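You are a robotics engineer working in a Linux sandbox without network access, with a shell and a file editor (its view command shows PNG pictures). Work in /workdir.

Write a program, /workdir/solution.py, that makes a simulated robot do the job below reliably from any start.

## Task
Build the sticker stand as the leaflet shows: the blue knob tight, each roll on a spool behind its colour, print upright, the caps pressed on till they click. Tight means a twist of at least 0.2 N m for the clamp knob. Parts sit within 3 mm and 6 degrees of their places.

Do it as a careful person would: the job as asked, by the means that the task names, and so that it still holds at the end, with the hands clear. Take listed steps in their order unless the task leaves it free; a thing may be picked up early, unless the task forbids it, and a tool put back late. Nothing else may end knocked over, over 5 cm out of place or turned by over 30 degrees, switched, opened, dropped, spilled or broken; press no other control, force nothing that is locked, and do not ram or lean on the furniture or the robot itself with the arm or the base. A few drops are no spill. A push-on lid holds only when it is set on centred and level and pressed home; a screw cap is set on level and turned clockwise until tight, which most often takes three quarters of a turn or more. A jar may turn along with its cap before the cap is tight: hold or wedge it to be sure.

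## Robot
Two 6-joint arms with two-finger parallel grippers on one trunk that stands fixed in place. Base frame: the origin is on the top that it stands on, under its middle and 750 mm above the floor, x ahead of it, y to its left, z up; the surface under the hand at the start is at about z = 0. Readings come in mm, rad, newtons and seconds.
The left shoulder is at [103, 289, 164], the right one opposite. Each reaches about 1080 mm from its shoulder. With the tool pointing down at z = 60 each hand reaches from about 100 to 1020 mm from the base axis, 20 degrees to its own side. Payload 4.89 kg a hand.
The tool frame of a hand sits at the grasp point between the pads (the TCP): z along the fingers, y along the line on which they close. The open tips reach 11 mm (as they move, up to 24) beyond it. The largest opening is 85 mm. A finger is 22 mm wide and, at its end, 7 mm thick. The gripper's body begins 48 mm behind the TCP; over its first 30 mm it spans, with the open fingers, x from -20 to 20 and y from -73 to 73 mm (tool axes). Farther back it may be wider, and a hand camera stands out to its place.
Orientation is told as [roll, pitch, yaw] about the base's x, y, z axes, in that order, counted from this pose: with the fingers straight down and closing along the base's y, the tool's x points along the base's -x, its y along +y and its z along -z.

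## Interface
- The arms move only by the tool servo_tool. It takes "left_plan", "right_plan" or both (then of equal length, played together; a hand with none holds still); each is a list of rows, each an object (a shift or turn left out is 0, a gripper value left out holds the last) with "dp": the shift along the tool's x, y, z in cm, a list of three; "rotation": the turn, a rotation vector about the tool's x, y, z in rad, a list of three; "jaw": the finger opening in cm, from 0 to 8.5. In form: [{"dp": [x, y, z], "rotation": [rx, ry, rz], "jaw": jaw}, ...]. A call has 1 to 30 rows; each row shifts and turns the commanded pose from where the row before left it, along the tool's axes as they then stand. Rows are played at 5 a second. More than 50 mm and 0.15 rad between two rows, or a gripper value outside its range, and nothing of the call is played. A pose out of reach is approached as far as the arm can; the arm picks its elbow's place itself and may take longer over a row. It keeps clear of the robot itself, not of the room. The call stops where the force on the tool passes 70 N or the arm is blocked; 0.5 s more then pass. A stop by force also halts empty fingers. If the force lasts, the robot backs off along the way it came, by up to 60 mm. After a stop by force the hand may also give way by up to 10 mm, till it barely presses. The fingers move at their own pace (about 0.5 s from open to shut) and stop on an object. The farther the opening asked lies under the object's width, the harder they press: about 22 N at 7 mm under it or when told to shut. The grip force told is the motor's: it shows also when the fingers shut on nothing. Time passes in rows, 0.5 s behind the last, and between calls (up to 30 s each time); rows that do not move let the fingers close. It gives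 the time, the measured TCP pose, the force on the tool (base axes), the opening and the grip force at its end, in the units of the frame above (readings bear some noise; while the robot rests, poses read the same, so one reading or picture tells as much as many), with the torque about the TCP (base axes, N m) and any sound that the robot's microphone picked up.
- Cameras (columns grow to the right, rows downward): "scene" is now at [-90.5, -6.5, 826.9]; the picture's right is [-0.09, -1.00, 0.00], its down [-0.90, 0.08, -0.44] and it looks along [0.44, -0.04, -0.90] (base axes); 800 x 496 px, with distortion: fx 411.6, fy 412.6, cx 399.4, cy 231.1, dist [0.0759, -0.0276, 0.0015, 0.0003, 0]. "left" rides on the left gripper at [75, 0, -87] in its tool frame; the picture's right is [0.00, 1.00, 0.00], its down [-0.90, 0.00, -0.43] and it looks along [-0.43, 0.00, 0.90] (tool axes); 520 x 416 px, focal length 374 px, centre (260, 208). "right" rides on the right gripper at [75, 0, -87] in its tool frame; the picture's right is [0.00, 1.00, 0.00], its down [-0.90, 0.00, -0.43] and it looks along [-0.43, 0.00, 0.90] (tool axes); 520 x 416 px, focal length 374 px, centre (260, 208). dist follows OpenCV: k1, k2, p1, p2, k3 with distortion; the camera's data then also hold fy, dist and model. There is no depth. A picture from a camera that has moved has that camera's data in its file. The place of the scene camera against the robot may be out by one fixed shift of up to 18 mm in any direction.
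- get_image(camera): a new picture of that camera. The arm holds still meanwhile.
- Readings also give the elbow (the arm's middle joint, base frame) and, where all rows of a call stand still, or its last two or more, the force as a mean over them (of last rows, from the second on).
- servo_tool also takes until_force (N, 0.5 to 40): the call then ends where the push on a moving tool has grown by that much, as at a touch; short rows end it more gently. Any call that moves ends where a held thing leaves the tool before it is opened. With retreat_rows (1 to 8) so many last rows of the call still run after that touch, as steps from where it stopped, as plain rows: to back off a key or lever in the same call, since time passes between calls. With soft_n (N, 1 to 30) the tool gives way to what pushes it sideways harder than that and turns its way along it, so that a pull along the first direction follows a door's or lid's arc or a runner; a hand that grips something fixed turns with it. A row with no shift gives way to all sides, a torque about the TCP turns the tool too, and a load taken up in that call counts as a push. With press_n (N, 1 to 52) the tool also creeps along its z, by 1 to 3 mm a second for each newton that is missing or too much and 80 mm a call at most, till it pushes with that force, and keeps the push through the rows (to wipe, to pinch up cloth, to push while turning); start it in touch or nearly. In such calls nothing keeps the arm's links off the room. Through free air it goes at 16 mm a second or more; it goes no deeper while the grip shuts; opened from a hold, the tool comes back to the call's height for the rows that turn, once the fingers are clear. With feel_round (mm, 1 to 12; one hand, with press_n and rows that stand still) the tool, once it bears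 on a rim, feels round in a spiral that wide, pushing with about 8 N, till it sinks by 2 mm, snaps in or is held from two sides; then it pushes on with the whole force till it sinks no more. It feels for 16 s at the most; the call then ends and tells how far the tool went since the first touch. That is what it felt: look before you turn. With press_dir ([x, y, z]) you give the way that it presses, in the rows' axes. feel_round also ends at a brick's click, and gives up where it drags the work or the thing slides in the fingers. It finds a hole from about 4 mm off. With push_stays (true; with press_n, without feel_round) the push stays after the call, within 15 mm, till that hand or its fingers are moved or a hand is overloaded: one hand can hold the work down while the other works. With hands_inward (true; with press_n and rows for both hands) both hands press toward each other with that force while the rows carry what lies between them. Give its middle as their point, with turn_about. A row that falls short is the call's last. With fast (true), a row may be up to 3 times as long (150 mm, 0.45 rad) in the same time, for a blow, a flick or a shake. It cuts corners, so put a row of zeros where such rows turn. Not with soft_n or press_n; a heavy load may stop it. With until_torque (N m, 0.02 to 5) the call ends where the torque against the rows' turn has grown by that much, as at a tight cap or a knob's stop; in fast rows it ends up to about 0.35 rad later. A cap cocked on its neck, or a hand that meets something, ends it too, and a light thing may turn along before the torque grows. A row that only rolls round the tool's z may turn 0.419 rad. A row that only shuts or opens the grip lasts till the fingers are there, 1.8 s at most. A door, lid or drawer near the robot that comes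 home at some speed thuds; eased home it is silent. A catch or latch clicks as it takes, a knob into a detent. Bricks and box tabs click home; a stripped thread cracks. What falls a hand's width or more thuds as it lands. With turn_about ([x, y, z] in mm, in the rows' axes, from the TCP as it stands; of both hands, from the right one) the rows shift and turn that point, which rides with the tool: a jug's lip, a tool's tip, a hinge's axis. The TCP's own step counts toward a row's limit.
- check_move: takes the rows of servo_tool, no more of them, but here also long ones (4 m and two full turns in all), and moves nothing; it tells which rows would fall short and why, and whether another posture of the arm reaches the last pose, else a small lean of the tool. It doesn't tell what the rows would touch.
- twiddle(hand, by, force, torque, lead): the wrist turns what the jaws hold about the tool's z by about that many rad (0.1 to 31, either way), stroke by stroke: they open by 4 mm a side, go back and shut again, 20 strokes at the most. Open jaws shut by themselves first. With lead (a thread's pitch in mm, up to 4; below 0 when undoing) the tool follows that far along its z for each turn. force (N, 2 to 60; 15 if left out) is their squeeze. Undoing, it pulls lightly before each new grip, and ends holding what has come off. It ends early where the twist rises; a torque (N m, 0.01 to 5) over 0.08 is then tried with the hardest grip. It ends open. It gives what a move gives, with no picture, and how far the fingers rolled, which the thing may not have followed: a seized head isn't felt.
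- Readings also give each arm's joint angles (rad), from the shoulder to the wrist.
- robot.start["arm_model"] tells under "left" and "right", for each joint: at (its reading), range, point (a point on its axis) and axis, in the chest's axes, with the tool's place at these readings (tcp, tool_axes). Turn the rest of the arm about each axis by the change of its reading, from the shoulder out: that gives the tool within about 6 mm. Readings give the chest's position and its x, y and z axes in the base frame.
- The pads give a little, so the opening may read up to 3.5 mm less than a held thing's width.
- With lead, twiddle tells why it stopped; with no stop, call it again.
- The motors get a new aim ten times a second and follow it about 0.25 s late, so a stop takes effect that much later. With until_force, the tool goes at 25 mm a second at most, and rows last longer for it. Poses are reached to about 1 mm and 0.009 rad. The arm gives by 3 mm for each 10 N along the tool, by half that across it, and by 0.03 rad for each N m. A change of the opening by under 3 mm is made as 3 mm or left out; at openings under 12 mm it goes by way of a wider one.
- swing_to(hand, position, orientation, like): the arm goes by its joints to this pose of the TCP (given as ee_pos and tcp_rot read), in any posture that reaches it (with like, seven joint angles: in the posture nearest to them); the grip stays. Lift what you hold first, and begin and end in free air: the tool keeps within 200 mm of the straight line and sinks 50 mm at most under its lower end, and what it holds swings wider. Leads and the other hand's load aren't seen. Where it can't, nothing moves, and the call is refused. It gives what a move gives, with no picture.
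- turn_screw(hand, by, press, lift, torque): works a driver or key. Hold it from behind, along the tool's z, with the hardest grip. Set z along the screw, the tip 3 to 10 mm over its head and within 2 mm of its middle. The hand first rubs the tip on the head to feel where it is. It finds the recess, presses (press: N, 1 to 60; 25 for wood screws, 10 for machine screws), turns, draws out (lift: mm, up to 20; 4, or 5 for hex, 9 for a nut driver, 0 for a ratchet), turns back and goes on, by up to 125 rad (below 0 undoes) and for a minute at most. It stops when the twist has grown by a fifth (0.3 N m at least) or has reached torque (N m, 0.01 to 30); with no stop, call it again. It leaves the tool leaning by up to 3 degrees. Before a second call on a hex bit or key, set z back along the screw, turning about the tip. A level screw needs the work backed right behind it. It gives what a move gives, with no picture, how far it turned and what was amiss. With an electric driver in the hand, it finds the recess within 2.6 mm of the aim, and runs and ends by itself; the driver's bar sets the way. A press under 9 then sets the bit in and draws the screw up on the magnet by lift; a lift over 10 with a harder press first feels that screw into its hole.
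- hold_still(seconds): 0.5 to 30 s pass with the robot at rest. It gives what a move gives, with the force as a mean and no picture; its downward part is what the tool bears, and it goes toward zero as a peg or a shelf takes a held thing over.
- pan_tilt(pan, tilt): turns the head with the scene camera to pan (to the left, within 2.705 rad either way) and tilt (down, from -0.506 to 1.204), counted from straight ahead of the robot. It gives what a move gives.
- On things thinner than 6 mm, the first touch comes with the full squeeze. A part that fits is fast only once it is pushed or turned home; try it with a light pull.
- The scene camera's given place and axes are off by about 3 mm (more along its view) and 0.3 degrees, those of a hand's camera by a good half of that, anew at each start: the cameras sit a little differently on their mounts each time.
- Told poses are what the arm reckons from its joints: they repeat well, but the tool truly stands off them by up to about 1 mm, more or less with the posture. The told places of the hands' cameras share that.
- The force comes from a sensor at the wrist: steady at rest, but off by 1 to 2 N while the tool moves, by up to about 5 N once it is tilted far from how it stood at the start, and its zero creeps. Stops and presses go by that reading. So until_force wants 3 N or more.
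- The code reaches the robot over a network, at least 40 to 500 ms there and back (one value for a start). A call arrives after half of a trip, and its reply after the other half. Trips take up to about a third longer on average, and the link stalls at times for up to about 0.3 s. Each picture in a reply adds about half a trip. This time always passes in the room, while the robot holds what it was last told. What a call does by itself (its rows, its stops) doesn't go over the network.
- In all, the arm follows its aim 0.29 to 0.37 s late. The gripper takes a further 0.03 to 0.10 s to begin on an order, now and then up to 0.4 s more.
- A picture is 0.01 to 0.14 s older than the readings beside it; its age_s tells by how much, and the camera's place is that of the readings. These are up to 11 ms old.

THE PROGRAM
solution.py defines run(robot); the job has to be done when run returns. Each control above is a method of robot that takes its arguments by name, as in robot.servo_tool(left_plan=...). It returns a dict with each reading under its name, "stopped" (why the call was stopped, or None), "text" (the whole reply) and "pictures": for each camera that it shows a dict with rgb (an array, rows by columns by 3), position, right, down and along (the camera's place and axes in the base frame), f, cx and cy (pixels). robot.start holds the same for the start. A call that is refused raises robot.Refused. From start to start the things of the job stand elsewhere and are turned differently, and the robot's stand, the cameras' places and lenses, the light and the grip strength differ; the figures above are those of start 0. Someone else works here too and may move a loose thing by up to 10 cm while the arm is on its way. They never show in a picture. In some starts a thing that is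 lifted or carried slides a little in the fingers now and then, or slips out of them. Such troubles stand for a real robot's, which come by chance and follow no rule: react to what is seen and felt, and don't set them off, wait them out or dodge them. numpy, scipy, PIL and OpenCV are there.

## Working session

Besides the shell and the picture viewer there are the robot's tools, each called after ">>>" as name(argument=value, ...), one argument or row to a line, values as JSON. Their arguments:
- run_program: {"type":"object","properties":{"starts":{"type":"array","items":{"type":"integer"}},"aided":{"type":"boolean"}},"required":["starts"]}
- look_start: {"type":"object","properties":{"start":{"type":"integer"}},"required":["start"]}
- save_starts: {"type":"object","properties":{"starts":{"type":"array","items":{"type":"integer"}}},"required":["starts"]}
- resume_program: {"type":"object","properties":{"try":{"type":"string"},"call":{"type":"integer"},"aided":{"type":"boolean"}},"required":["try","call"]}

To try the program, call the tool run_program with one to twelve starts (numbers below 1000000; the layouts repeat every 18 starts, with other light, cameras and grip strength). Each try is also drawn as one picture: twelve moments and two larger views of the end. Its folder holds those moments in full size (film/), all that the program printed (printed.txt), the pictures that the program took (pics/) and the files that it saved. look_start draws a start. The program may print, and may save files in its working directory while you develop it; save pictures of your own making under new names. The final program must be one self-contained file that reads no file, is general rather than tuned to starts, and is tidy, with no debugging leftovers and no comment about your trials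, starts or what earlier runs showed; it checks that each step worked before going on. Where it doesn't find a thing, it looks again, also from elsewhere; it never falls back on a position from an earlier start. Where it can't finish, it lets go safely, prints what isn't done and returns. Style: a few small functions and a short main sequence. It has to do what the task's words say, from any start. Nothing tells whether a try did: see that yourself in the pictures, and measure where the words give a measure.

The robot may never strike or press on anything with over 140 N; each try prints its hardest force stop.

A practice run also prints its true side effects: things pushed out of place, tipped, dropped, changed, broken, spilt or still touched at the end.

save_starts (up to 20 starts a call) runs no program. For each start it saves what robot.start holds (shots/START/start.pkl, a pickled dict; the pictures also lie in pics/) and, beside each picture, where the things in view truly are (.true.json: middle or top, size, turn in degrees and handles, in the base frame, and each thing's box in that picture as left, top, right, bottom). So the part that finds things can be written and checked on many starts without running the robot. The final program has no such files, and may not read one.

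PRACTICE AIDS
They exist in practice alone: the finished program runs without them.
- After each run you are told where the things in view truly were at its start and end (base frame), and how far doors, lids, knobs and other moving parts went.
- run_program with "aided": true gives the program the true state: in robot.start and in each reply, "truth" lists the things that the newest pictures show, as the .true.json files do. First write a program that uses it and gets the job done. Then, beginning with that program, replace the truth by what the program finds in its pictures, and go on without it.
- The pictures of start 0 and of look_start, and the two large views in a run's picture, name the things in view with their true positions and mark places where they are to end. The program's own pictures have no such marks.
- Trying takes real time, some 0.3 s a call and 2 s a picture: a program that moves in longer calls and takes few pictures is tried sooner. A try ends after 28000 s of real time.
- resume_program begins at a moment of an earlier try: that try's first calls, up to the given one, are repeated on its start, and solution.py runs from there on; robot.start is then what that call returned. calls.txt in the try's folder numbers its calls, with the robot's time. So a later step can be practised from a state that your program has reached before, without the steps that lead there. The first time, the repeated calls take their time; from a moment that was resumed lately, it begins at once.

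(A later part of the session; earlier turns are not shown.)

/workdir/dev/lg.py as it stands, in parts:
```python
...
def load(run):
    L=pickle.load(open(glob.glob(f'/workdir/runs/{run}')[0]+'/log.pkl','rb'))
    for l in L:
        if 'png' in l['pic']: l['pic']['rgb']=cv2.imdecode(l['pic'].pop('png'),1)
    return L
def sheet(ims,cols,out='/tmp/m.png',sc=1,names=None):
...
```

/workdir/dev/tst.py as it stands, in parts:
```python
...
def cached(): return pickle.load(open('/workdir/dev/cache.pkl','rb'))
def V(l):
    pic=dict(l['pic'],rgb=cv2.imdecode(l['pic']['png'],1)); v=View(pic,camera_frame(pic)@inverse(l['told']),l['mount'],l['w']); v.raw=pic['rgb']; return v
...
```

```bash
cd /workdir && cat dev/see.py && cat dev/tst.py dev/lg.py && cat solution.py | tail -40
```

```text
import cv2
import numpy as np
from scipy.ndimage import map_coordinates
from scipy.optimize import least_squares
from scipy.spatial.transform import Rotation

DOWN = np.diag([-1., 1., -1.])
UP = np.array([0., 0., 1.])

def turn(vector):
    return Rotation.from_rotvec(vector).as_matrix()

def frame(position=(0, 0, 0), axes=np.eye(3)):
    matrix = np.eye(4)
    matrix[:3, :3], matrix[:3, 3] = axes, position
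    return matrix

def nudged(place, change):
    return frame(place[:3, 3] + change[:3], turn(change[3:6]) @ place[:3, :3])

def apply(place, points):
    return np.asarray(points, float) @ place[:3, :3].T + place[:3, 3]

def inverse(place):
    return np.linalg.inv(place)

def tool_frame(pose):
    return frame(pose[:3], turn(pose[5] * UP) @ turn([pose[3], pose[4], 0]) @ DOWN)

def camera_frame(picture):
    axes = np.transpose([picture['right'], picture['down'], picture['along']])
    return frame(picture['position'], Rotation.from_matrix(axes).as_matrix())

def tip_length(opening):
    return np.interp(opening, [22, 32, 56, 85], [24, 23.4, 19.8, 10.9])

def segment(start, end, spacing=4):
    start, end = np.array(start, float), np.array(end, float)
    length = np.linalg.norm(end - start)
    count = max(2, int(length / spacing))
    points = start + np.outer((np.arange(count) + 0.5) / count, end - start)
    return np.hstack([points, np.tile((end - start) / length, (count, 1))])

def ring(y, radius, z):
    angle = np.linspace(0, 2 * np.pi, int(12 + 1.2 * radius), endpoint=False)
    cos, sin = np.cos(angle), np.sin(angle)
    return np.column_stack([radius * cos, y + radius * sin, z + 0 * cos, -sin, cos, 0 * cos])

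def polygon(corners):
    return np.vstack([segment(a, b) for a, b in zip(corners, corners[1:] + corners[:1])])

def rectangle(x, y, z, half_x, half_y):
    return polygon([(x + i * half_x, y + j * half_y, z) for i, j in ((1, 1), (-1, 1), (-1, -1), (1, -1))])

def dodecagon(radius, z):
    return polygon([(radius * np.cos(a), radius * np.sin(a), z) for a in np.radians(range(0, 360, 30))])

class Shape:
    def __init__(self, edges, drums=(), block=None):
        self.edges, self.drums, self.block = np.vstack(edges), drums, block

    def contains(self, points, margin=-0.4):
        x, y, z = np.moveaxis(points, -1, 0)
        inside = np.zeros(x.shape, bool)
        for middle, radius, low, high in self.drums:
            inside |= (np.hypot(x, y - middle) < radius + margin) & (z > low - margin) & (z < high + margin)
        if self.block:
            half_x, half_y, height = self.block
            inside |= (abs(x) < half_x + margin) & (abs(y) < half_y + margin) & (z > -margin) & (z < height + margin)
        return inside

    def outline(self, eye):
        edges = [self.edges]
        for middle, radius, low, high in self.drums:
            distance = np.hypot(eye[0], eye[1] - middle)
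            if high - low > 6 and distance > 1.5 * radius:
                for side in (-1, 1):
                    angle = np.arctan2(eye[1] - middle, eye[0]) + side * np.arccos(radius / distance)
                    x, y = radius * np.cos(angle), middle + radius * np.sin(angle)
                    edges.append(segment((x, y, low), (x, y, high)))
        edges = np.vstack(edges)
        rays = eye - edges[:, :3]
        rays /= np.linalg.norm(rays, axis=1, keepdims=True)
        along = edges[:, None, :3] + rays[:, None] * np.r_[1:8, 8:70:2][:, None]
        return edges[~self.contains(along).any(1)]

POSTS = (-135, -53, 53, 135)
STAND = Shape([rectangle(-22, v, 20.3, 10, 35) for v in (-100, 0, 100)])
PAD_EDGES = [((-11, 42.55, -25), (-11, 42.55, 6)), ((-7, 42.55, 11.26), (8, 42.55, 11.26)),
             ((11, 43.96, -25), (11, 43.96, 9)), ((11, 49.05, -25), (11, 49.05, 9)),
             ((11, 44.5, -26.3), (11, 48.5, -26.3)), ((11, 43, 11.25), (11, 48, 11.25))]
FINGERS = Shape([segment(*np.multiply(edge, (1, side, 1)), 1.5) for edge in PAD_EDGES for side in (-1, 1)])
SHAPES = {
 'bar': Shape([rectangle(0, 0, 12, 11, 145), *(ring(y, 3.4, 12) for y in (-95, 0, 95)), *(ring(y, 3.5, 52) for y in POSTS)], [(y, 4, 12, 52) for y in POSTS], (11, 145, 12)),
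 'knob': Shape([dodecagon(15.05, 18), dodecagon(16, 16.85), dodecagon(16, 5.2), ring(0, 3.3, 17.5)], [(0, 10, 0, 5), (0, 15.6, 5, 17.3)]),
 'spool': Shape([ring(0, 38.05, 2.3), ring(0, 10, 47), ring(0, 12, 45), ring(0, 4.4, 46)], [(0, 37.5, 0.5, 2.8), (0, 12, 2, 45.5)]),
 'roll': Shape([ring(0, 27.8, 0.6), ring(0, 27.8, 39.45), ring(0, 12.5, 40), ring(0, 14.5, 40)], [(0, 28, 0, 39.5)]),
 'cap': Shape([ring(0, 20, 0.9), ring(0, 8.95, 21), ring(0, 10.75, 18.8)], [(0, 19.5, 0, 1.5), (0, 10.9, 1, 19.3)]),
}

class View:
    def __init__(self, picture, tool, mount, opening):
        self.tool, self.camera, self.opening = tool, tool @ mount, opening
        self.focal, self.centre = picture['f'], np.array([picture['cx'], picture['cy']]) - 0.5
        self.rgb = cv2.GaussianBlur(picture['rgb'].astype(np.float32), (0, 0), 0.8)
        slope = cv2.Sobel(self.rgb, -1, 1, 0) + 1j * cv2.Sobel(self.rgb, -1, 0, 1)
        energy = (abs(slope) ** 2).sum(2)
        self.grain = np.sqrt(np.median(energy)) / 8
        self.field = (slope ** 2).sum(2) / (energy + 8 * np.median(energy) + 200)
        self.last = np.array(self.rgb.shape[1::-1]) - 1

    def project(self, points):
        local = apply(inverse(self.camera), points)
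        return local[..., :2] / np.maximum(local[..., 2:], 1) * self.focal + self.centre

    def on_plane(self, pixels, z):
        flat = (np.asarray(pixels, float) - self.centre) / self.focal
        rays = np.concatenate([flat, np.ones_like(flat[..., :1])], -1) @ self.camera[:3, :3].T
        return self.camera[:3, 3] + rays * (z - self.camera[2, 3]) / rays[..., 2:]

    def shows(self, points):
        pixels = self.project(points)
        clear = ((pixels > 4) & (pixels < self.last - 4)).all(-1)
        eye, local = apply(inverse(self.tool), self.camera[:3, 3]), apply(inverse(self.tool), points)
        for x in (12, 0, -12):
            share = (eye[0] - x) / np.maximum(eye[0] - local[..., 0], 1e-6)
            crossing = eye + share[..., None] * (local - eye)
            aside, behind = abs(crossing[..., 1]) - self.opening / 2, tip_length(self.opening) + 1.5 - crossing[..., 2]
            clear &= ~((share < 1) & (behind > 0) & (aside > -1) & (aside < 11 + 0.8 * behind))
        return clear

    def outline(self, shape, place):
        edges = shape.outline(apply(inverse(place), self.camera[:3, 3]))
        points = apply(place, edges[:, :3])
        shown = self.shows(points)
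        edges, points = edges[shown], points[shown]
        along = (self.project(apply(place, edges[:, :3] + 0.1 * edges[:, 3:])) - self.project(points)) @ [1, 1j]
        return edges[:, :3], points, 1j * along / (abs(along) + 1e-9)

    def at(self, image, points):
        pixels = np.clip(np.rint(self.project(points)).astype(int), 0, self.last)
        return image[pixels[..., 1], pixels[..., 0]]

    def scores(self, shape, place, shifts=np.zeros((1, 3))):
        _, points, normals = self.outline(shape, place)
        return (self.at(self.field, points + shifts[:, None]) / (normals ** 2 + 1e-9)).real.sum(1) / max(len(points), 25)

    def edges(self, shape, place, reach):
        local, points, normals = self.outline(shape, place)
        normals = np.column_stack([normals.real, normals.imag])
        steps = np.arange(-reach - 2, reach + 2.01, 0.25)
        line = self.project(points)[:, None] + normals[:, None] * steps[:, None]
        colours = np.stack([map_coordinates(self.rgb[..., c], [line[..., 1], line[..., 0]], order=1, mode='nearest') for c in range(3)], -1)
        contrast, steps, line = np.linalg.norm(colours[:, 4:] - colours[:, :-4], axis=-1), steps[2:-2], line[:, 2:-2]
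        peak = np.zeros(contrast.shape, bool)
        peak[:, 1:-1] = (contrast[:, 1:-1] >= contrast[:, :-2]) & (contrast[:, 1:-1] > contrast[:, 2:]) & (abs(steps[1:-1]) <= reach)
        best = (peak * np.sqrt(contrast) * np.exp(-0.5 * (steps / reach) ** 2)).argmax(1)
        strength = (contrast * peak)[np.arange(len(best)), best]
        weight = np.clip(contrast - 0.7 * strength[:, None], 0, None) * (abs(steps - steps[best, None]) < 1.3) + 1e-9
        found = (line * weight[..., None]).sum(1) / weight.sum(1)[:, None]
        good = strength > 2 + 2 * self.grain
        return local[good], found[good], normals[good]

def search(views, shape, places, reach, step):
    spans = [np.arange(-r, r + step / 2, step) for r in reach]
    shifts = np.stack(np.meshgrid(*spans), -1).reshape(-1, 3)
    scores = np.mean([[view.scores(shape, place, shifts) for place in places] for view in views], 0)
    which, shift = np.unravel_index(scores.argmax(), scores.shape)
    return scores.max(), frame(shifts[shift]) @ places[which]

def refine(views, shape, place, spread, reaches=(3, 2, 1.5)):
    guess = np.zeros(6)
    for reach in reaches:
        seen = [view.edges(shape, nudged(place, guess * spread), reach) for view in views]
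        def misses(trial):
            moved = nudged(place, trial * spread)
            errors = np.concatenate([((view.project(apply(moved, local)) - found) * normals).sum(1)
                                     for view, (local, found, normals) in zip(views, seen)]) / (reach / 3)
            return np.r_[np.sign(errors) * np.sqrt(np.log1p(errors ** 2)), trial]
        guess = least_squares(misses, guess, max_nfev=30).x
    place = nudged(place, guess * spread)
    return np.mean([view.scores(shape, place)[0] for view in views]), place

def tints(view):
    red, green, blue = np.log(np.moveaxis(view.rgb, -1, 0) + 8)
    return {'red': red - np.maximum(green, blue), 'yellow': (np.minimum(red, green) - blue) * 0.8,
            'green': (green - np.maximum(red, blue)) * 2, 'blue': (blue - np.maximum(red, green)) * 1.5,
            'white': np.minimum(np.minimum(red, green), blue), 'black': -np.maximum(np.maximum(red, green), blue)}

def blobs(view, colour, size):
    sigma = 0.6 * size * view.focal / view.camera[2, 3]
    tint = tints(view)[colour]
    lift = cv2.GaussianBlur(tint, (0, 0), sigma) - cv2.GaussianBlur(tint, (0, 0), 2.5 * sigma)
    peaks = (lift == cv2.dilate(lift, np.ones((int(2 * sigma) | 1,) * 2))) & (lift > 0.08)
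    return np.argwhere(peaks)[:, ::-1], lift[peaks]
import sys; sys.path.insert(0,'/workdir/dev')
from lg import *
from see import *
np.set_printoptions(precision=2,suppress=True,linewidth=200)
HEIGHT={'bar':52,'knob':18,'spool':47,'roll':40,'cap':21}
def told_mount(L,side):
    Ms=np.array([inverse(tool_frame(l['pose']))@camera_frame(l['pic']) for l in L if l['side']==side])
    return frame(np.median(Ms[:,:3,3],0),Rotation.from_matrix(Ms[:,:3,:3]).mean().as_matrix())
def view(l,told,mount): return View(l['pic'],camera_frame(l['pic'])@inverse(told),mount,l['w'])
import os
def prep(run):
    L=load(run); out={}
    for side in ('right','left'):
        ls=[l for l in L if l['side']==side]
        if not ls: continue
        told=told_mount(L,side)
        v=view(ls[0],told,told); v.opening=300
        sc,p=search([v],FINGERS,[v.tool],(6,5,8),0.6)
        sc,p=refine([v],FINGERS,p,[3,3,3,.002,.002,.002])
        out[side]=(told,inverse(p)@v.camera,sc)
    for l in L: l['view']=lambda l=l: view(l,*out[l['side']][:2])
    return L,out
RUNS=[r.split('/')[-1] for r in sorted(glob.glob('/workdir/runs/01[23]*'))]
def kind_of(name):
    for k,n in (('bar','guide bar'),('knob','knob'),('spool','spool'),('roll','sticker roll'),('cap','cap')):
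        if n in name: return k
def true_place(t):
    k=kind_of(t['name']); c=t['centre']
    return frame([c[0],c[1],c[2]-26 if k=='bar' else t['foot_top_z'][0]],turn([0,0,np.radians(t['yaw']+90) if k=='bar' else 0]))
def overlay(v,shape,place,raw,half=None,sc=4,gamma=0.6):
    _,P,_=v.outline(shape,place); uv=v.project(P)
    c=(uv.max(0)+uv.min(0))/2; half=half or int((uv.max(0)-uv.min(0)).max()/2+8); sc=200/half
    x0,y0=c-half
    M=np.array([[sc,0,-x0*sc],[0,sc,-y0*sc]])
    im=cv2.warpAffine(raw,M,(400,400),flags=cv2.INTER_CUBIC); im=(255*(im/255.)**gamma).astype(np.uint8)
    for q in uv@M[:,:2].T+M[:,2]: cv2.circle(im,(int(round(q[0])),int(round(q[1]))),1,(255,0,255),-1)
    return im[::-1,::-1]
def cached(): return pickle.load(open('/workdir/dev/cache.pkl','rb'))
def V(l):
    pic=dict(l['pic'],rgb=cv2.imdecode(l['pic']['png'],1)); v=View(pic,camera_frame(pic)@inverse(l['told']),l['mount'],l['w']); v.raw=pic['rgb']; return v
def closest(l,k):
    c=[t for t in l['truth'] if kind_of(t['name'])==k]
    return min(c,key=lambda t:np.linalg.norm(np.array(t['centre'])-l['pose'][:3])) if c else None
import pickle,cv2,numpy as np,glob
def load(run):
    L=pickle.load(open(glob.glob(f'/workdir/runs/{run}')[0]+'/log.pkl','rb'))
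    for l in L:
        if 'png' in l['pic']: l['pic']['rgb']=cv2.imdecode(l['pic'].pop('png'),1)
    return L
def sheet(ims,cols,out='/tmp/m.png',sc=1,names=None):
    ims=[cv2.resize(i,None,fx=sc,fy=sc,interpolation=cv2.INTER_AREA if sc<1 else cv2.INTER_CUBIC) if sc!=1 else i.copy() for i in ims]
    ims=[np.ascontiguousarray(i[...,::-1]) for i in ims]
    if names:
        for i,n in zip(ims,names): cv2.putText(i,str(n),(3,14),0,0.45,(0,255,255),1)
    h=max(i.shape[0] for i in ims);w=max(i.shape[1] for i in ims)
    ims=[np.pad(i,((0,h-i.shape[0]),(0,w-i.shape[1]),(0,0))) for i in ims]
    while len(ims)%cols: ims.append(ims[0]*0)
    cv2.imwrite(out,np.vstack([np.hstack(ims[k:k+cols]) for k in range(0,len(ims),cols)]))
        way=(goal-start)[:3]
        self.aim = start+(goal-start)*((self.pose-start)[:3]@way)/(way@way) if reply['stopped'] else goal
        if not self.near(self.aim): self.aim=self.pose
        return bool(reply['stopped'])

    def jaw(self, opening):
        self.play([{'jaw': opening / 10}]); self.show(f'jaw {opening}')

    def reaches(self, *goals):
        poses = [self.aim, *(np.array(goal, float) for goal in goals)]
        plan = [row for a, b in zip(poses, poses[1:]) for row in rows(a, b, 150, 0.7)]
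        return 'every row' in self.robot.check_move(**{self.side + '_plan': plan})['text']

    def look(self,tag):
        r=self.robot.get_image(camera=self.side)
        pic=dict(r['pictures'][self.side]); self.truth=r.get('truth')
        pic['png']=cv2.imencode('.png',pic.pop('rgb'))[1]
        LOG.append(dict(tag=tag,side=self.side,pic=pic,truth=self.truth,pose=self.pose.copy(),w=self.width))
        log('look',len(LOG)-1,tag)
        return self.truth

    def rise(self, z=130):
        if self.aim[2] < z-1: self.go([*self.aim[:2], z])
    def park(self):
        self.rise(200)
        self.go([370, self.sign*170, 350, 0,0,0]); self.go([270, self.sign*115, 670])
    def unpark(self):
        self.go([370, self.sign*170, 350, 0,0,0])
def run(robot):
    L, R = Arm(robot,'left'), Arm(robot,'right')
    for A,B in ((R,L),(L,R)):
        B.park(); A.unpark(); A.jaw(85); A.go([320,-40,280,0,0.445,0]); s=-A.sign
        for x in (170,300):
            for y in (-300,-150,0,150,300,380,450):
                log(A.side,x,s*y,''.join('#' if A.reaches([x+30*np.cos(s*w),s*y+30*np.sin(s*w),280,0,0.445,s*w]) else '.' for w in (-1.57,-0.8,0,0.8,1.57)))
        A.jaw(46); A.go([300,s*200,135,0,0,0])
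        for x,y in ((175,380),(175,430),(200,420),(130,300),(400,500),(100,100)):
            for lean in (0,-.4,.4):
                log(A.side,x,s*y,lean,''.join('#' if A.reaches([260,s*y*.8,135,0,lean,s*w],[x,s*y,35,0,lean,s*w]) else '.' for w in (-1.6,-0.8,0,0.8,1.6,2.4,3.1)))
        A.go([300,s*200,135,0,0,0])
```

View /workdir/start0/pics/000_scene.png

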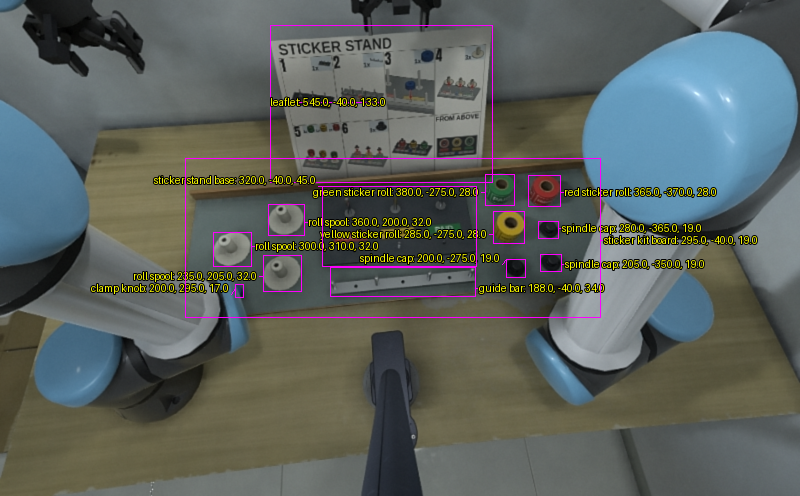

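```bash
cd /workdir && cat dev/t7.py; cat dev/cache.py; ls shots; cat show_truth.py; python3 - <<'E'
import sys; sys.path.insert(0,'dev')
from tst import *
C=cached(); print(type(C),len(C))
l=C[0] if isinstance(C,list) else list(C.values())[0]
print(l.keys() if isinstance(l,dict) else type(l))
E
```

```text
from tst import *
import time,collections
C=[l for l in cached() if l['tag'].split()[0] in('survey','top','refind')]
PARTS={'knob':('knob','blue',16,18),'spool':('spool','white',34,47),'red':('roll','red',28,40),'yellow':('roll','yellow',28,40),'green':('roll','green',28,40),'cap':('cap','black',18,21)}
T=collections.defaultdict(list);F=collections.defaultdict(list);M=collections.defaultdict(list)
t0=time.time()
for l in C[::2]:
    v=V(l); tn=tints(v)
    for name,(k,col,size,h) in PARTS.items():
        tr=[t for t in l['truth'] if kind_of(t['name'])==k and (k!='roll' or name in t['name'])]
        hit=set()
        for px,lift in zip(*blobs(v,col,size)):
            c=v.on_plane(px,8+h/2.5)
            sc,p=search([v],SHAPES[k],[frame([c[0],c[1],8])],(14,14,0),1.2)
            sc,p=refine([v],SHAPES[k],p,np.array([2,2,4,0,0,0]),(2,))
            d=[np.hypot(*(np.array(t['centre'][:2])-p[:2,3])) for t in tr]
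            if d and min(d)<22 and tr[np.argmin(d)]['foot_top_z'][0]>15: continue
            n=len(v.outline(SHAPES[k],p)[0])
            ang=np.linspace(0,6.28,16); pts=apply(p,np.c_[np.cos(ang)*size*.7,np.sin(ang)*size*.7,ang*0+(h if k in('roll','knob') else 3)])
            tint=np.median(v.at(tn[col],pts))-(np.median(tn[col]) if col in('white','black') else 0)
            row=(round(sc,2),round(float(lift),2),round(float(tint),2),n,l['run'][-2:],l['i'],p[:3,3].round().tolist())
            if d and min(d)<5: T[name].append(row); hit.add(np.argmin(d))
            else: F[name].append(row)
        for j,t in enumerate(tr):
            if j not in hit and t['foot_top_z'][0]<15:
                _,P,_=v.outline(SHAPES[k],true_place(t)); M[name].append((len(P),l['run'][-2:],l['i']))
print(len(C[::2]),time.time()-t0)
for n in PARTS:
    print(n,'true',len(T[n]),'lowest',[r[:6] for r in sorted(T[n])[:4]],'min lift',min(r[1] for r in T[n]),'min tint',sorted(r[2] for r in T[n])[:3])
    print('   false',len(F[n]),'highest',sorted(F[n])[-4:])
    print('   missed',sorted(M[n])[-6:])
from tst import *
import pickle
C=[]
for run in RUNS:
    L,out=prep(run)
    for i,l in enumerate(L):
        told,m,sc=out[l['side']]; l.pop('view'); l['pic']['png']=cv2.imencode('.png',l['pic'].pop('rgb'))[1]
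        C.append(dict(l,told=told,mount=m,run=run,i=i))
pickle.dump(C,open('/workdir/dev/cache.pkl','wb'))
0
1
10
11
12
13
14
15
16
17
2
3
4
5
6
7
8
9
import json,pickle,sys
ref={}
for th in json.load(open(f'shots/0/pics/000_scene.true.json'))['things']: ref.setdefault(th['name'],[]).append(th['centre'])
for s in range(18):
    t=json.load(open(f'shots/{s}/pics/000_scene.true.json'))
    d=pickle.load(open(f'shots/{s}/start.pkl','rb'))
    print('---',s, d['left_ee_pos'],d['left_tcp_rot'],d['right_ee_pos'], d['right_tcp_rot'],d['head pan, tilt'],len(t['things']))
    for th in sorted(t['things'],key=lambda a:a['name']):
        if th['centre'] not in ref[th['name']] or th['yaw']!=-90 or th['tilt']:
            print('  ',th['name'],th['centre'],th['yaw'],th['tilt'])
<class 'list'> 887
dict_keys(['tag', 'side', 'pic', 'truth', 'pose', 'w', 'told', 'mount', 'run', 'i'])
```

```bash
cd /workdir && python3 - <<'E'
import json,pickle
for s in range(18):
    t=json.load(open(f'shots/{s}/pics/000_scene.true.json'))
    d=pickle.load(open(f'shots/{s}/start.pkl','rb'))
    b=[th for th in t['things'] if 'base' in th['name']][0]
    o=[]
    for th in sorted(t['things'],key=lambda a:a['name']):
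        n=th['name']
        if any(k in n for k in('board','leaflet','base')): continue
        o.append(f"{n.split()[-1][0] if 'sticker' not in n else n[0].upper()}({th['centre'][0]:.0f},{th['centre'][1]-b['centre'][1]:.0f})"+(f"y{th['yaw']:.0f}t{th['tilt']:.0f}" if 'bar' in n else ''))
    print(s,b['centre'][:2],b['yaw'],[round(x) for x in d['left_ee_pos']],[round(x) for x in d['right_ee_pos']],' '.join(o))
E
python3 - <<'E'
import sys; sys.path.insert(0,'/workdir/dev')
from tst import *
C=cached()
S=[l for l in C if l['tag']=='survey']
print([(l['run'],l['i'],l['pose'][:3].round()) for l in S[:6]])
sheet([V(l).raw[::-1,::-1] for l in S[:5]+S[10:14]],3)
E
```

```text
0 [320.0, -40.0] -90.0 [539, 434, 277] [558, -63, 315] k(200,335) G(380,-235) b(188,0)y-90t0 R(365,-330) s(360,240) s(235,245) s(300,350) c(200,-235) c(205,-310) c(280,-325) Y(285,-235)
1 [320.0, -40.0] -90.0 [556, 472, 300] [475, 1, 334] k(200,335) G(380,-235) b(188,0)y-90t0 R(365,-330) s(360,240) s(235,245) s(300,350) c(200,-235) c(205,-310) c(280,-325) Y(285,-235)
2 [320.0, -40.0] -90.0 [509, 501, 322] [555, -80, 314] k(200,335) G(397,-235) b(188,0)y-90t0 R(365,-330) s(360,240) s(235,245) s(300,350) c(200,-235) c(205,-310) c(280,-325) Y(303,-219)
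3 [320.0, -40.0] -90.0 [463, 374, 283] [475, -10, 275] G(394,-237) b(188,0)y-90t0 R(365,-330) s(360,240) s(235,245) s(300,350) c(200,-235) c(205,-310) c(295,-307) Y(298,-230)
[('012_start1', 0, array([299., -40., 280.])), ('012_start1', 4, array([298., 229., 281.])), ('012_start1', 40, array([299., -40., 280.])), ('012_start1', 44, array([ 299., -310.,  281.])), ('012_start1', 86, array([299., -39., 279.])), ('012_start12', 0, array([300., -40., 280.]))]Traceback (most recent call last):
  File "<stdin>", line 5, in <module>
IndexError: list index out of range
```

View /tmp/m.png

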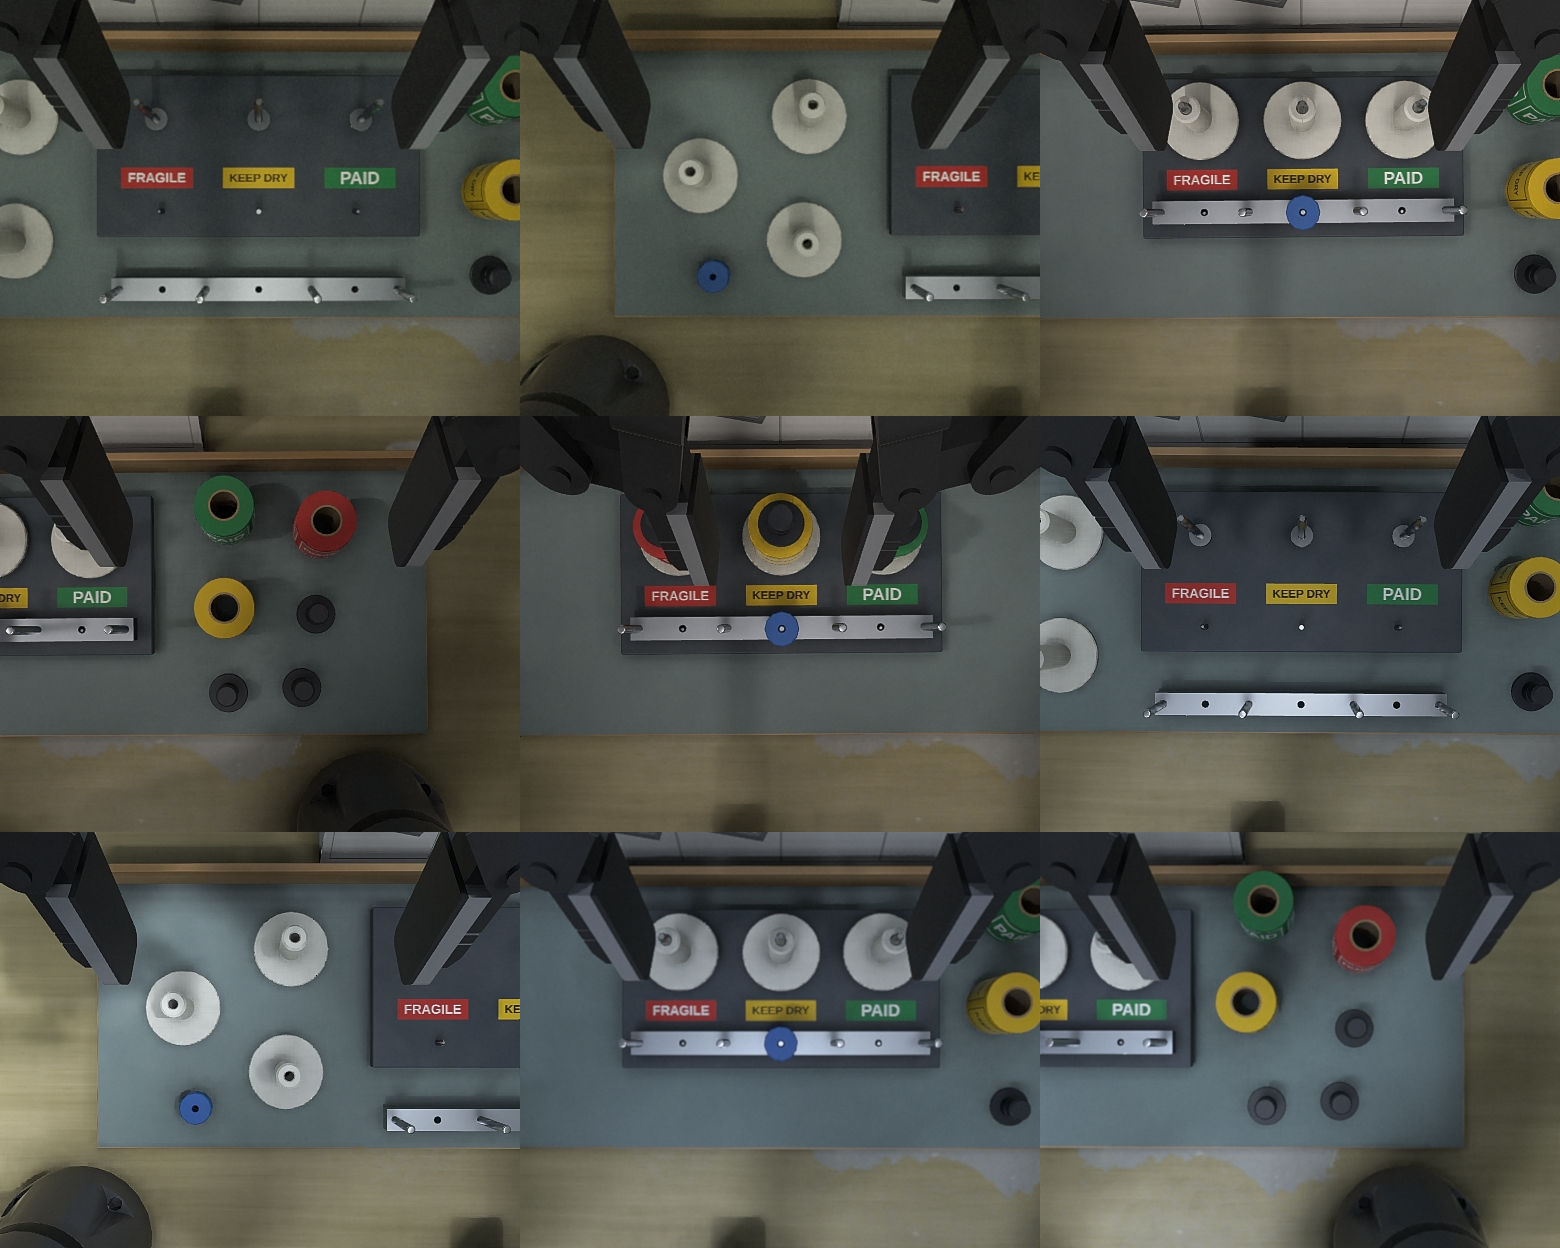

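```bash
cd /workdir && grep -H -B2 -E "EVENT (DROP|moved|late|missed|slid)" runs/01[23]*/log.txt | grep -v "look " | cut -c1-260 | head -50; grep -h -i -E "drop|lost|slip" runs/010*/printed.txt | cut -c1-250
```

```text
runs/012_start12/log.txt-[361.0] l go [355. -90. 123.  -0.   0.   0.] -> [354.8 -89.8 123.   -0.    0.    0. ] f [-0.4  0.1  0. ] m [-0.01, -0.06, 0.01] w 55.7 29.0 
runs/012_start12/log.txt:EVENT slid yellow [-1.1  0.3  1.6] 0
--
runs/013_start20/log.txt-[268.4] r probe [360. 200.  50.  -0.   0.   0.] -> [359.6  200.5   50.7   -0.     0.01   0.  ] f [-0.2 -0.2  0.6] m [0.03, -0.04, 0.01] w 50.0 0.1 
runs/013_start20/log.txt:EVENT late move False
runs/013_start20/log.txt:EVENT moved spool [360. 200.  32.] ('roll spool', [388.0, 248.0, 32.0], -92.0, 0, [8.0, 55.0])
--
runs/013_start22/log.txt-[58.5] r probe [200. 245.  35.  -0.   0.   0.] -> [199.3  245.3   34.7   -0.     0.     0.01] f [ 0.1 -0.5  0.5] m [0.06, 0.02, 0.01] w 53.6 0.0 
runs/013_start22/log.txt:EVENT late move False
runs/013_start22/log.txt:EVENT moved knob [200. 245.  17.] ('clamp knob', [208.0, 334.0, 17.0], -77.0, 0, [8.0, 26.0])
--
runs/013_start23/log.txt-[44.0] r go [265.4  -40.3   74.    -0.    -0.     1.57] -> [265.4  -40.4   74.2   -0.    -0.     1.57] f [ 0.  -0.5 -2.3] m [0.08, 0.01, 0.0] w 22.5 39.1 
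runs/013_start23/log.txt:EVENT slid guide bar [-0.1 -0.3  0.4] 6
--
runs/013_start23/log.txt-[240.3] l go [355.  60. 123.  -0.   0.  -0.] -> [355.3   59.2  122.8   -0.     0.01  -0.  ] f [-0.6  0.4  0.5] m [-0.07, -0.09, 0.0] w 55.6 38.6 
runs/013_start23/log.txt:EVENT slid red [ 0.6  1.7 -0.9] 0
--
runs/013_start25/log.txt-[345.0] l go [ 404.9  -290.5   280.      0.      0.45    0.  ] -> [ 404.9  -289.    278.8    -0.      0.44    0.  ] f [-1.  -0.1  0.5] m [0.01, -0.18, -0.03] w 82.1 0.1 
runs/013_start25/log.txt:EVENT DROP the part left the fingers red from [380.0, -381.0, 28.0] at [ 375.  -290.3  131.6] lies ('red sticker roll', [377.0, -344.0, 28.0], -24.0, 0, [8.0, 48.0])
--
runs/013_start25/log.txt-[432.4] l go [ 229.8  -274.9   280.      0.      0.45    0.  ] -> [ 229.7  -274.9   280.     -0.      0.44   -0.  ] f [-1.  -0.2 -0.2] m [0.02, -0.13, -0.03] w 44.4 0.1 
runs/013_start25/log.txt:EVENT DROP the part left the fingers cap from [200.0, -276.0, 19.0] at [ 199.8 -274.9  125.5] lies ('spindle cap', [200.0, -275.0, 19.0], -82.0, 0, [8.0, 29.0])
--
runs/013_start27/log.txt-[275.3] r probe [360. 200.  50.   0.   0.  -0.] -> [360.9  200.5   73.1    0.    -0.    -0.01] f [ 0.  -0.1 -0.4] m [0.01, 0.0, 0.03] w 50.2 0.1 stopped in row 8 (right hand): the force on the tool changed by as much as was asked; the 
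runs/013_start27/log.txt:EVENT late move True
runs/013_start27/log.txt:EVENT moved spool [360. 200.  32.] ('roll spool', [370.0, 244.0, 32.0], -90.0, 0, [8.0, 55.0])
EVENT dropped spool at [300.  260.4 144.8] {'name': 'roll spool', 'centre': [302.0, 260.0, 32.0], 'size': [76.0, 72.0, 47.0], 'yaw': -91.0, 'tilt': 0, 'foot_top_z': [8.0, 55.0]}
EVENT dropped cap at [ 336.1 -197.4  130.4] {'name': 'spindle cap', 'centre': [245.0, -223.0, 21.0], 'size': [40.0, 38.0, 21.0], 'yaw': -82.0, 'tilt': 117, 'foot_top_z': [-6.0, 49.0]}
```

```bash
cd /workdir && grep -h -E "probe|press|ease|twiddle" runs/013_start20/log.txt | cut -c1-330 | head -24; ls runs/013_start20 runs/013_start20/pics | head -20; head -5 runs/013_start20/calls.txt
```

```text
[41.5] r probe [188.   -40.    34.    -0.     0.     1.57] -> [187.9  -40.2   34.2   -0.01   0.01   1.57] f [ 0.9 -0.4  0. ] m [0.04, 0.11, 0.02] w 45.9 0.1 
[53.9] r probe [265.2  -40.15  44.15  -0.    -0.     1.57] -> [265.8  -39.9   46.3   -0.    -0.     1.57] f [ 0.4 -0.2 -1.7] m [-0.01, 0.05, 0.02] w 22.1 25.8 stopped in row 8 (right hand): the force on the tool changed by as much as was asked; the commanded pose now lies on the row's line, as far along as the tool got
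[71.4] r probe [200. 295.  35.  -0.   0.   0.] -> [199.5 295.   34.7  -0.   -0.    0. ] f [-0.2 -0.2  0.3] m [0.03, -0.03, 0.0] w 53.7 0.1 
[84.5] r probe [265.47 -39.    62.08  -0.    -0.     0.  ] -> [265.1 -39.7  65.1  -0.   -0.    0. ] f [0.7 0.2 0.9] m [-0.04, 0.07, 0.02] w 32.0 25.7 stopped in row 4 (right hand): the force on the tool changed by as much as was asked; the commanded pose now lies on the row's line, as far along as the tool got
[151.2] r twiddle -> [265.4  -39.8   61.6    0.    -0.01  -1.91] f [0.3 0.  0.1] m [0.01, 0.03, 0.0] w 47.9 0.0 fingers rolled: 17.628 | strokes: 7
[215.7] r twiddle -> [265.6  -39.6   58.    -0.01  -0.01  -1.9 ] f [0.  0.  0.1] m [0.0, -0.02, 0.0] w 47.6 0.1 fingers rolled: 15.708 | strokes: 6
[252.6] r twiddle -> [265.   -39.8   57.    -0.     0.01   0.37] f [ 0.1 -0.5 -0.5] m [0.08, 0.01, 0.0] w 47.9 0.2 fingers rolled: 4.817 | strokes: 4 | stopped: the twist at the wrist rose to the torque asked for
[268.4] r probe [360. 200.  50.  -0.   0.   0.] -> [359.6  200.5   50.7   -0.     0.01   0.  ] f [-0.2 -0.2  0.6] m [0.03, -0.04, 0.01] w 50.0 0.1 
[281.3] r probe [388. 248.  50.   0.   0.  -0.] -> [387.4 247.8  50.    0.   -0.   -0. ] f [-0.1 -0.5 -0.2] m [0.06, -0.02, 0.01] w 50.0 0.0 
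[297.5] r probe [ 355.15 -140.41   63.15   -0.     -0.      0.  ] -> [ 355.3 -139.9   65.4   -0.    -0.     0. ] f [-0.4  0.1  0.3] m [-0.03, -0.05, 0.01] w 24.1 25.7 stopped in row 17 (right hand): the force on the tool changed by as much as was asked; the commanded pose now lies on the row's line, as far along as the tool got
[313.4] r probe [235. 205.  50.   0.   0.  -0.] -> [235.9  205.    50.9    0.     0.01  -0.  ] f [ 0.3 -0.6  0. ] m [0.07, 0.03, 0.01] w 50.0 0.1 
[328.4] r probe [355.1  -40.25  63.51  -0.     0.    -0.  ] -> [355.9 -40.1  66.2  -0.    0.   -0. ] f [-0.3 -0.1  0.4] m [0.04, -0.05, 0.0] w 24.1 25.9 stopped in row 17 (right hand): the force on the tool changed by as much as was asked; the commanded pose now lies on the row's line, as far along as the tool got
[344.2] r probe [300. 310.  50.   0.   0.  -0.] -> [299.4 310.1  50.5   0.    0.    0. ] f [0.2 0.4 0. ] m [-0.05, 0.04, 0.03] w 50.0 0.0 
[359.7] r probe [354.56  59.9   62.25   0.     0.     0.  ] -> [354.4  60.1  65.5   0.   -0.    0. ] f [-0.2 -0.2  0.5] m [0.02, -0.01, 0.02] w 24.1 25.6 stopped in row 18 (right hand): the force on the tool changed by as much as was asked; the commanded pose now lies on the row's line, as far along as the tool got
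[402.9] l probe [ 365.  -370.    42.    -0.     0.    -0.8] -> [ 365.2 -370.3   42.6   -0.     0.    -0.8] f [-0.3  0.  -0.3] m [-0.01, -0.05, 0.0] w 82.3 0.1 
[420.0] l probe [355.25  60.02  58.93  -0.    -0.    -0.  ] -> [355.4  60.   61.5  -0.   -0.   -0. ] f [-0.5  0.4 -0.2] m [-0.05, -0.05, 0.0] w 55.8 25.7 stopped in row 16 (left hand): the force on the tool changed by as much as was asked; the commanded pose now lies on the row's line, as far along as the tool got
[436.1] l probe [ 303. -259.   42.   -0.    0.    0.] -> [ 303.6 -259.5   42.8   -0.     0.     0. ] f [-0.5 -0.3  0. ] m [0.06, -0.06, 0.01] w 83.0 0.2 
[451.6] l probe [355.08 -40.1   58.26  -0.     0.     0.  ] -> [355.5 -40.6  61.7  -0.    0.    0. ] f [-0.1 -0.5  0.1] m [0.06, -0.06, 0.0] w 54.7 25.6 stopped in row 17 (left hand): the force on the tool changed by as much as was asked; the commanded pose now lies on the row's line, as far along as the tool got
[467.8] l probe [ 397. -275.   42.    0.    0.    0.] -> [ 397.3  -275.     42.      0.     -0.      0.01] f [-0.4 -0.4 -0.2] m [0.06, -0.08, 0.02] w 81.9 0.1 
[482.4] l probe [ 355.   -140.05   58.11    0.      0.      0.  ] -> [ 355.2  -140.2    61.5     0.      0.01    0.  ] f [-0.2 -0.2  1.1] m [0.06, -0.03, 0.02] w 55.8 25.5 stopped in row 17 (left hand): the force on the tool changed by as much as was asked; the commanded pose now lies on the row's line, as far along as the tool 
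[498.4] l probe [ 200. -275.   35.   -0.    0.   -0.] -> [ 199.9 -274.4   35.2   -0.    -0.    -0. ] f [-1.3 -0.4 -0.4] m [0.08, -0.19, 0.02] w 43.5 0.0 
[512.5] l probe [354.44  59.97  95.03  -0.    -0.    -0.  ] -> [354.6  60.1  99.1  -0.   -0.   -0. ] f [-0.1 -0.3  0.6] m [0.08, -0.05, 0.03] w 22.1 25.5 stopped in row 6 (left hand): the force on the tool changed by as much as was asked; the commanded pose now lies on the row's line, as far along as the tool got
[515.6] l press -> [354.6  60.2  97.7   0.   -0.   -0. ] f [-9.6  6.4 44.6] m [0.32, 0.2, 0.03] w 22.1 25.8 heard: snap
[517.0] l ease -> [354.7  60.2  97.8   0.    0.   -0. ] f [-2.   0.8  8.4] m [0.15, -0.01, 0.02] w 22.1 25.4 
runs/013_start20:
calls.txt
film
film.png
log.pkl
log.txt
pics
printed.txt
solution.py

runs/013_start20/pics:
000_left.json
000_left.png
000_right.json
000_right.png
000_scene.json
000_scene.png
009_right.json
009_right.png
011_right.json
1 2.3 s servo_tool
2 5.1 s servo_tool
3 7.3 s servo_tool
4 8.6 s servo_tool
5 8.9 s check_move
```

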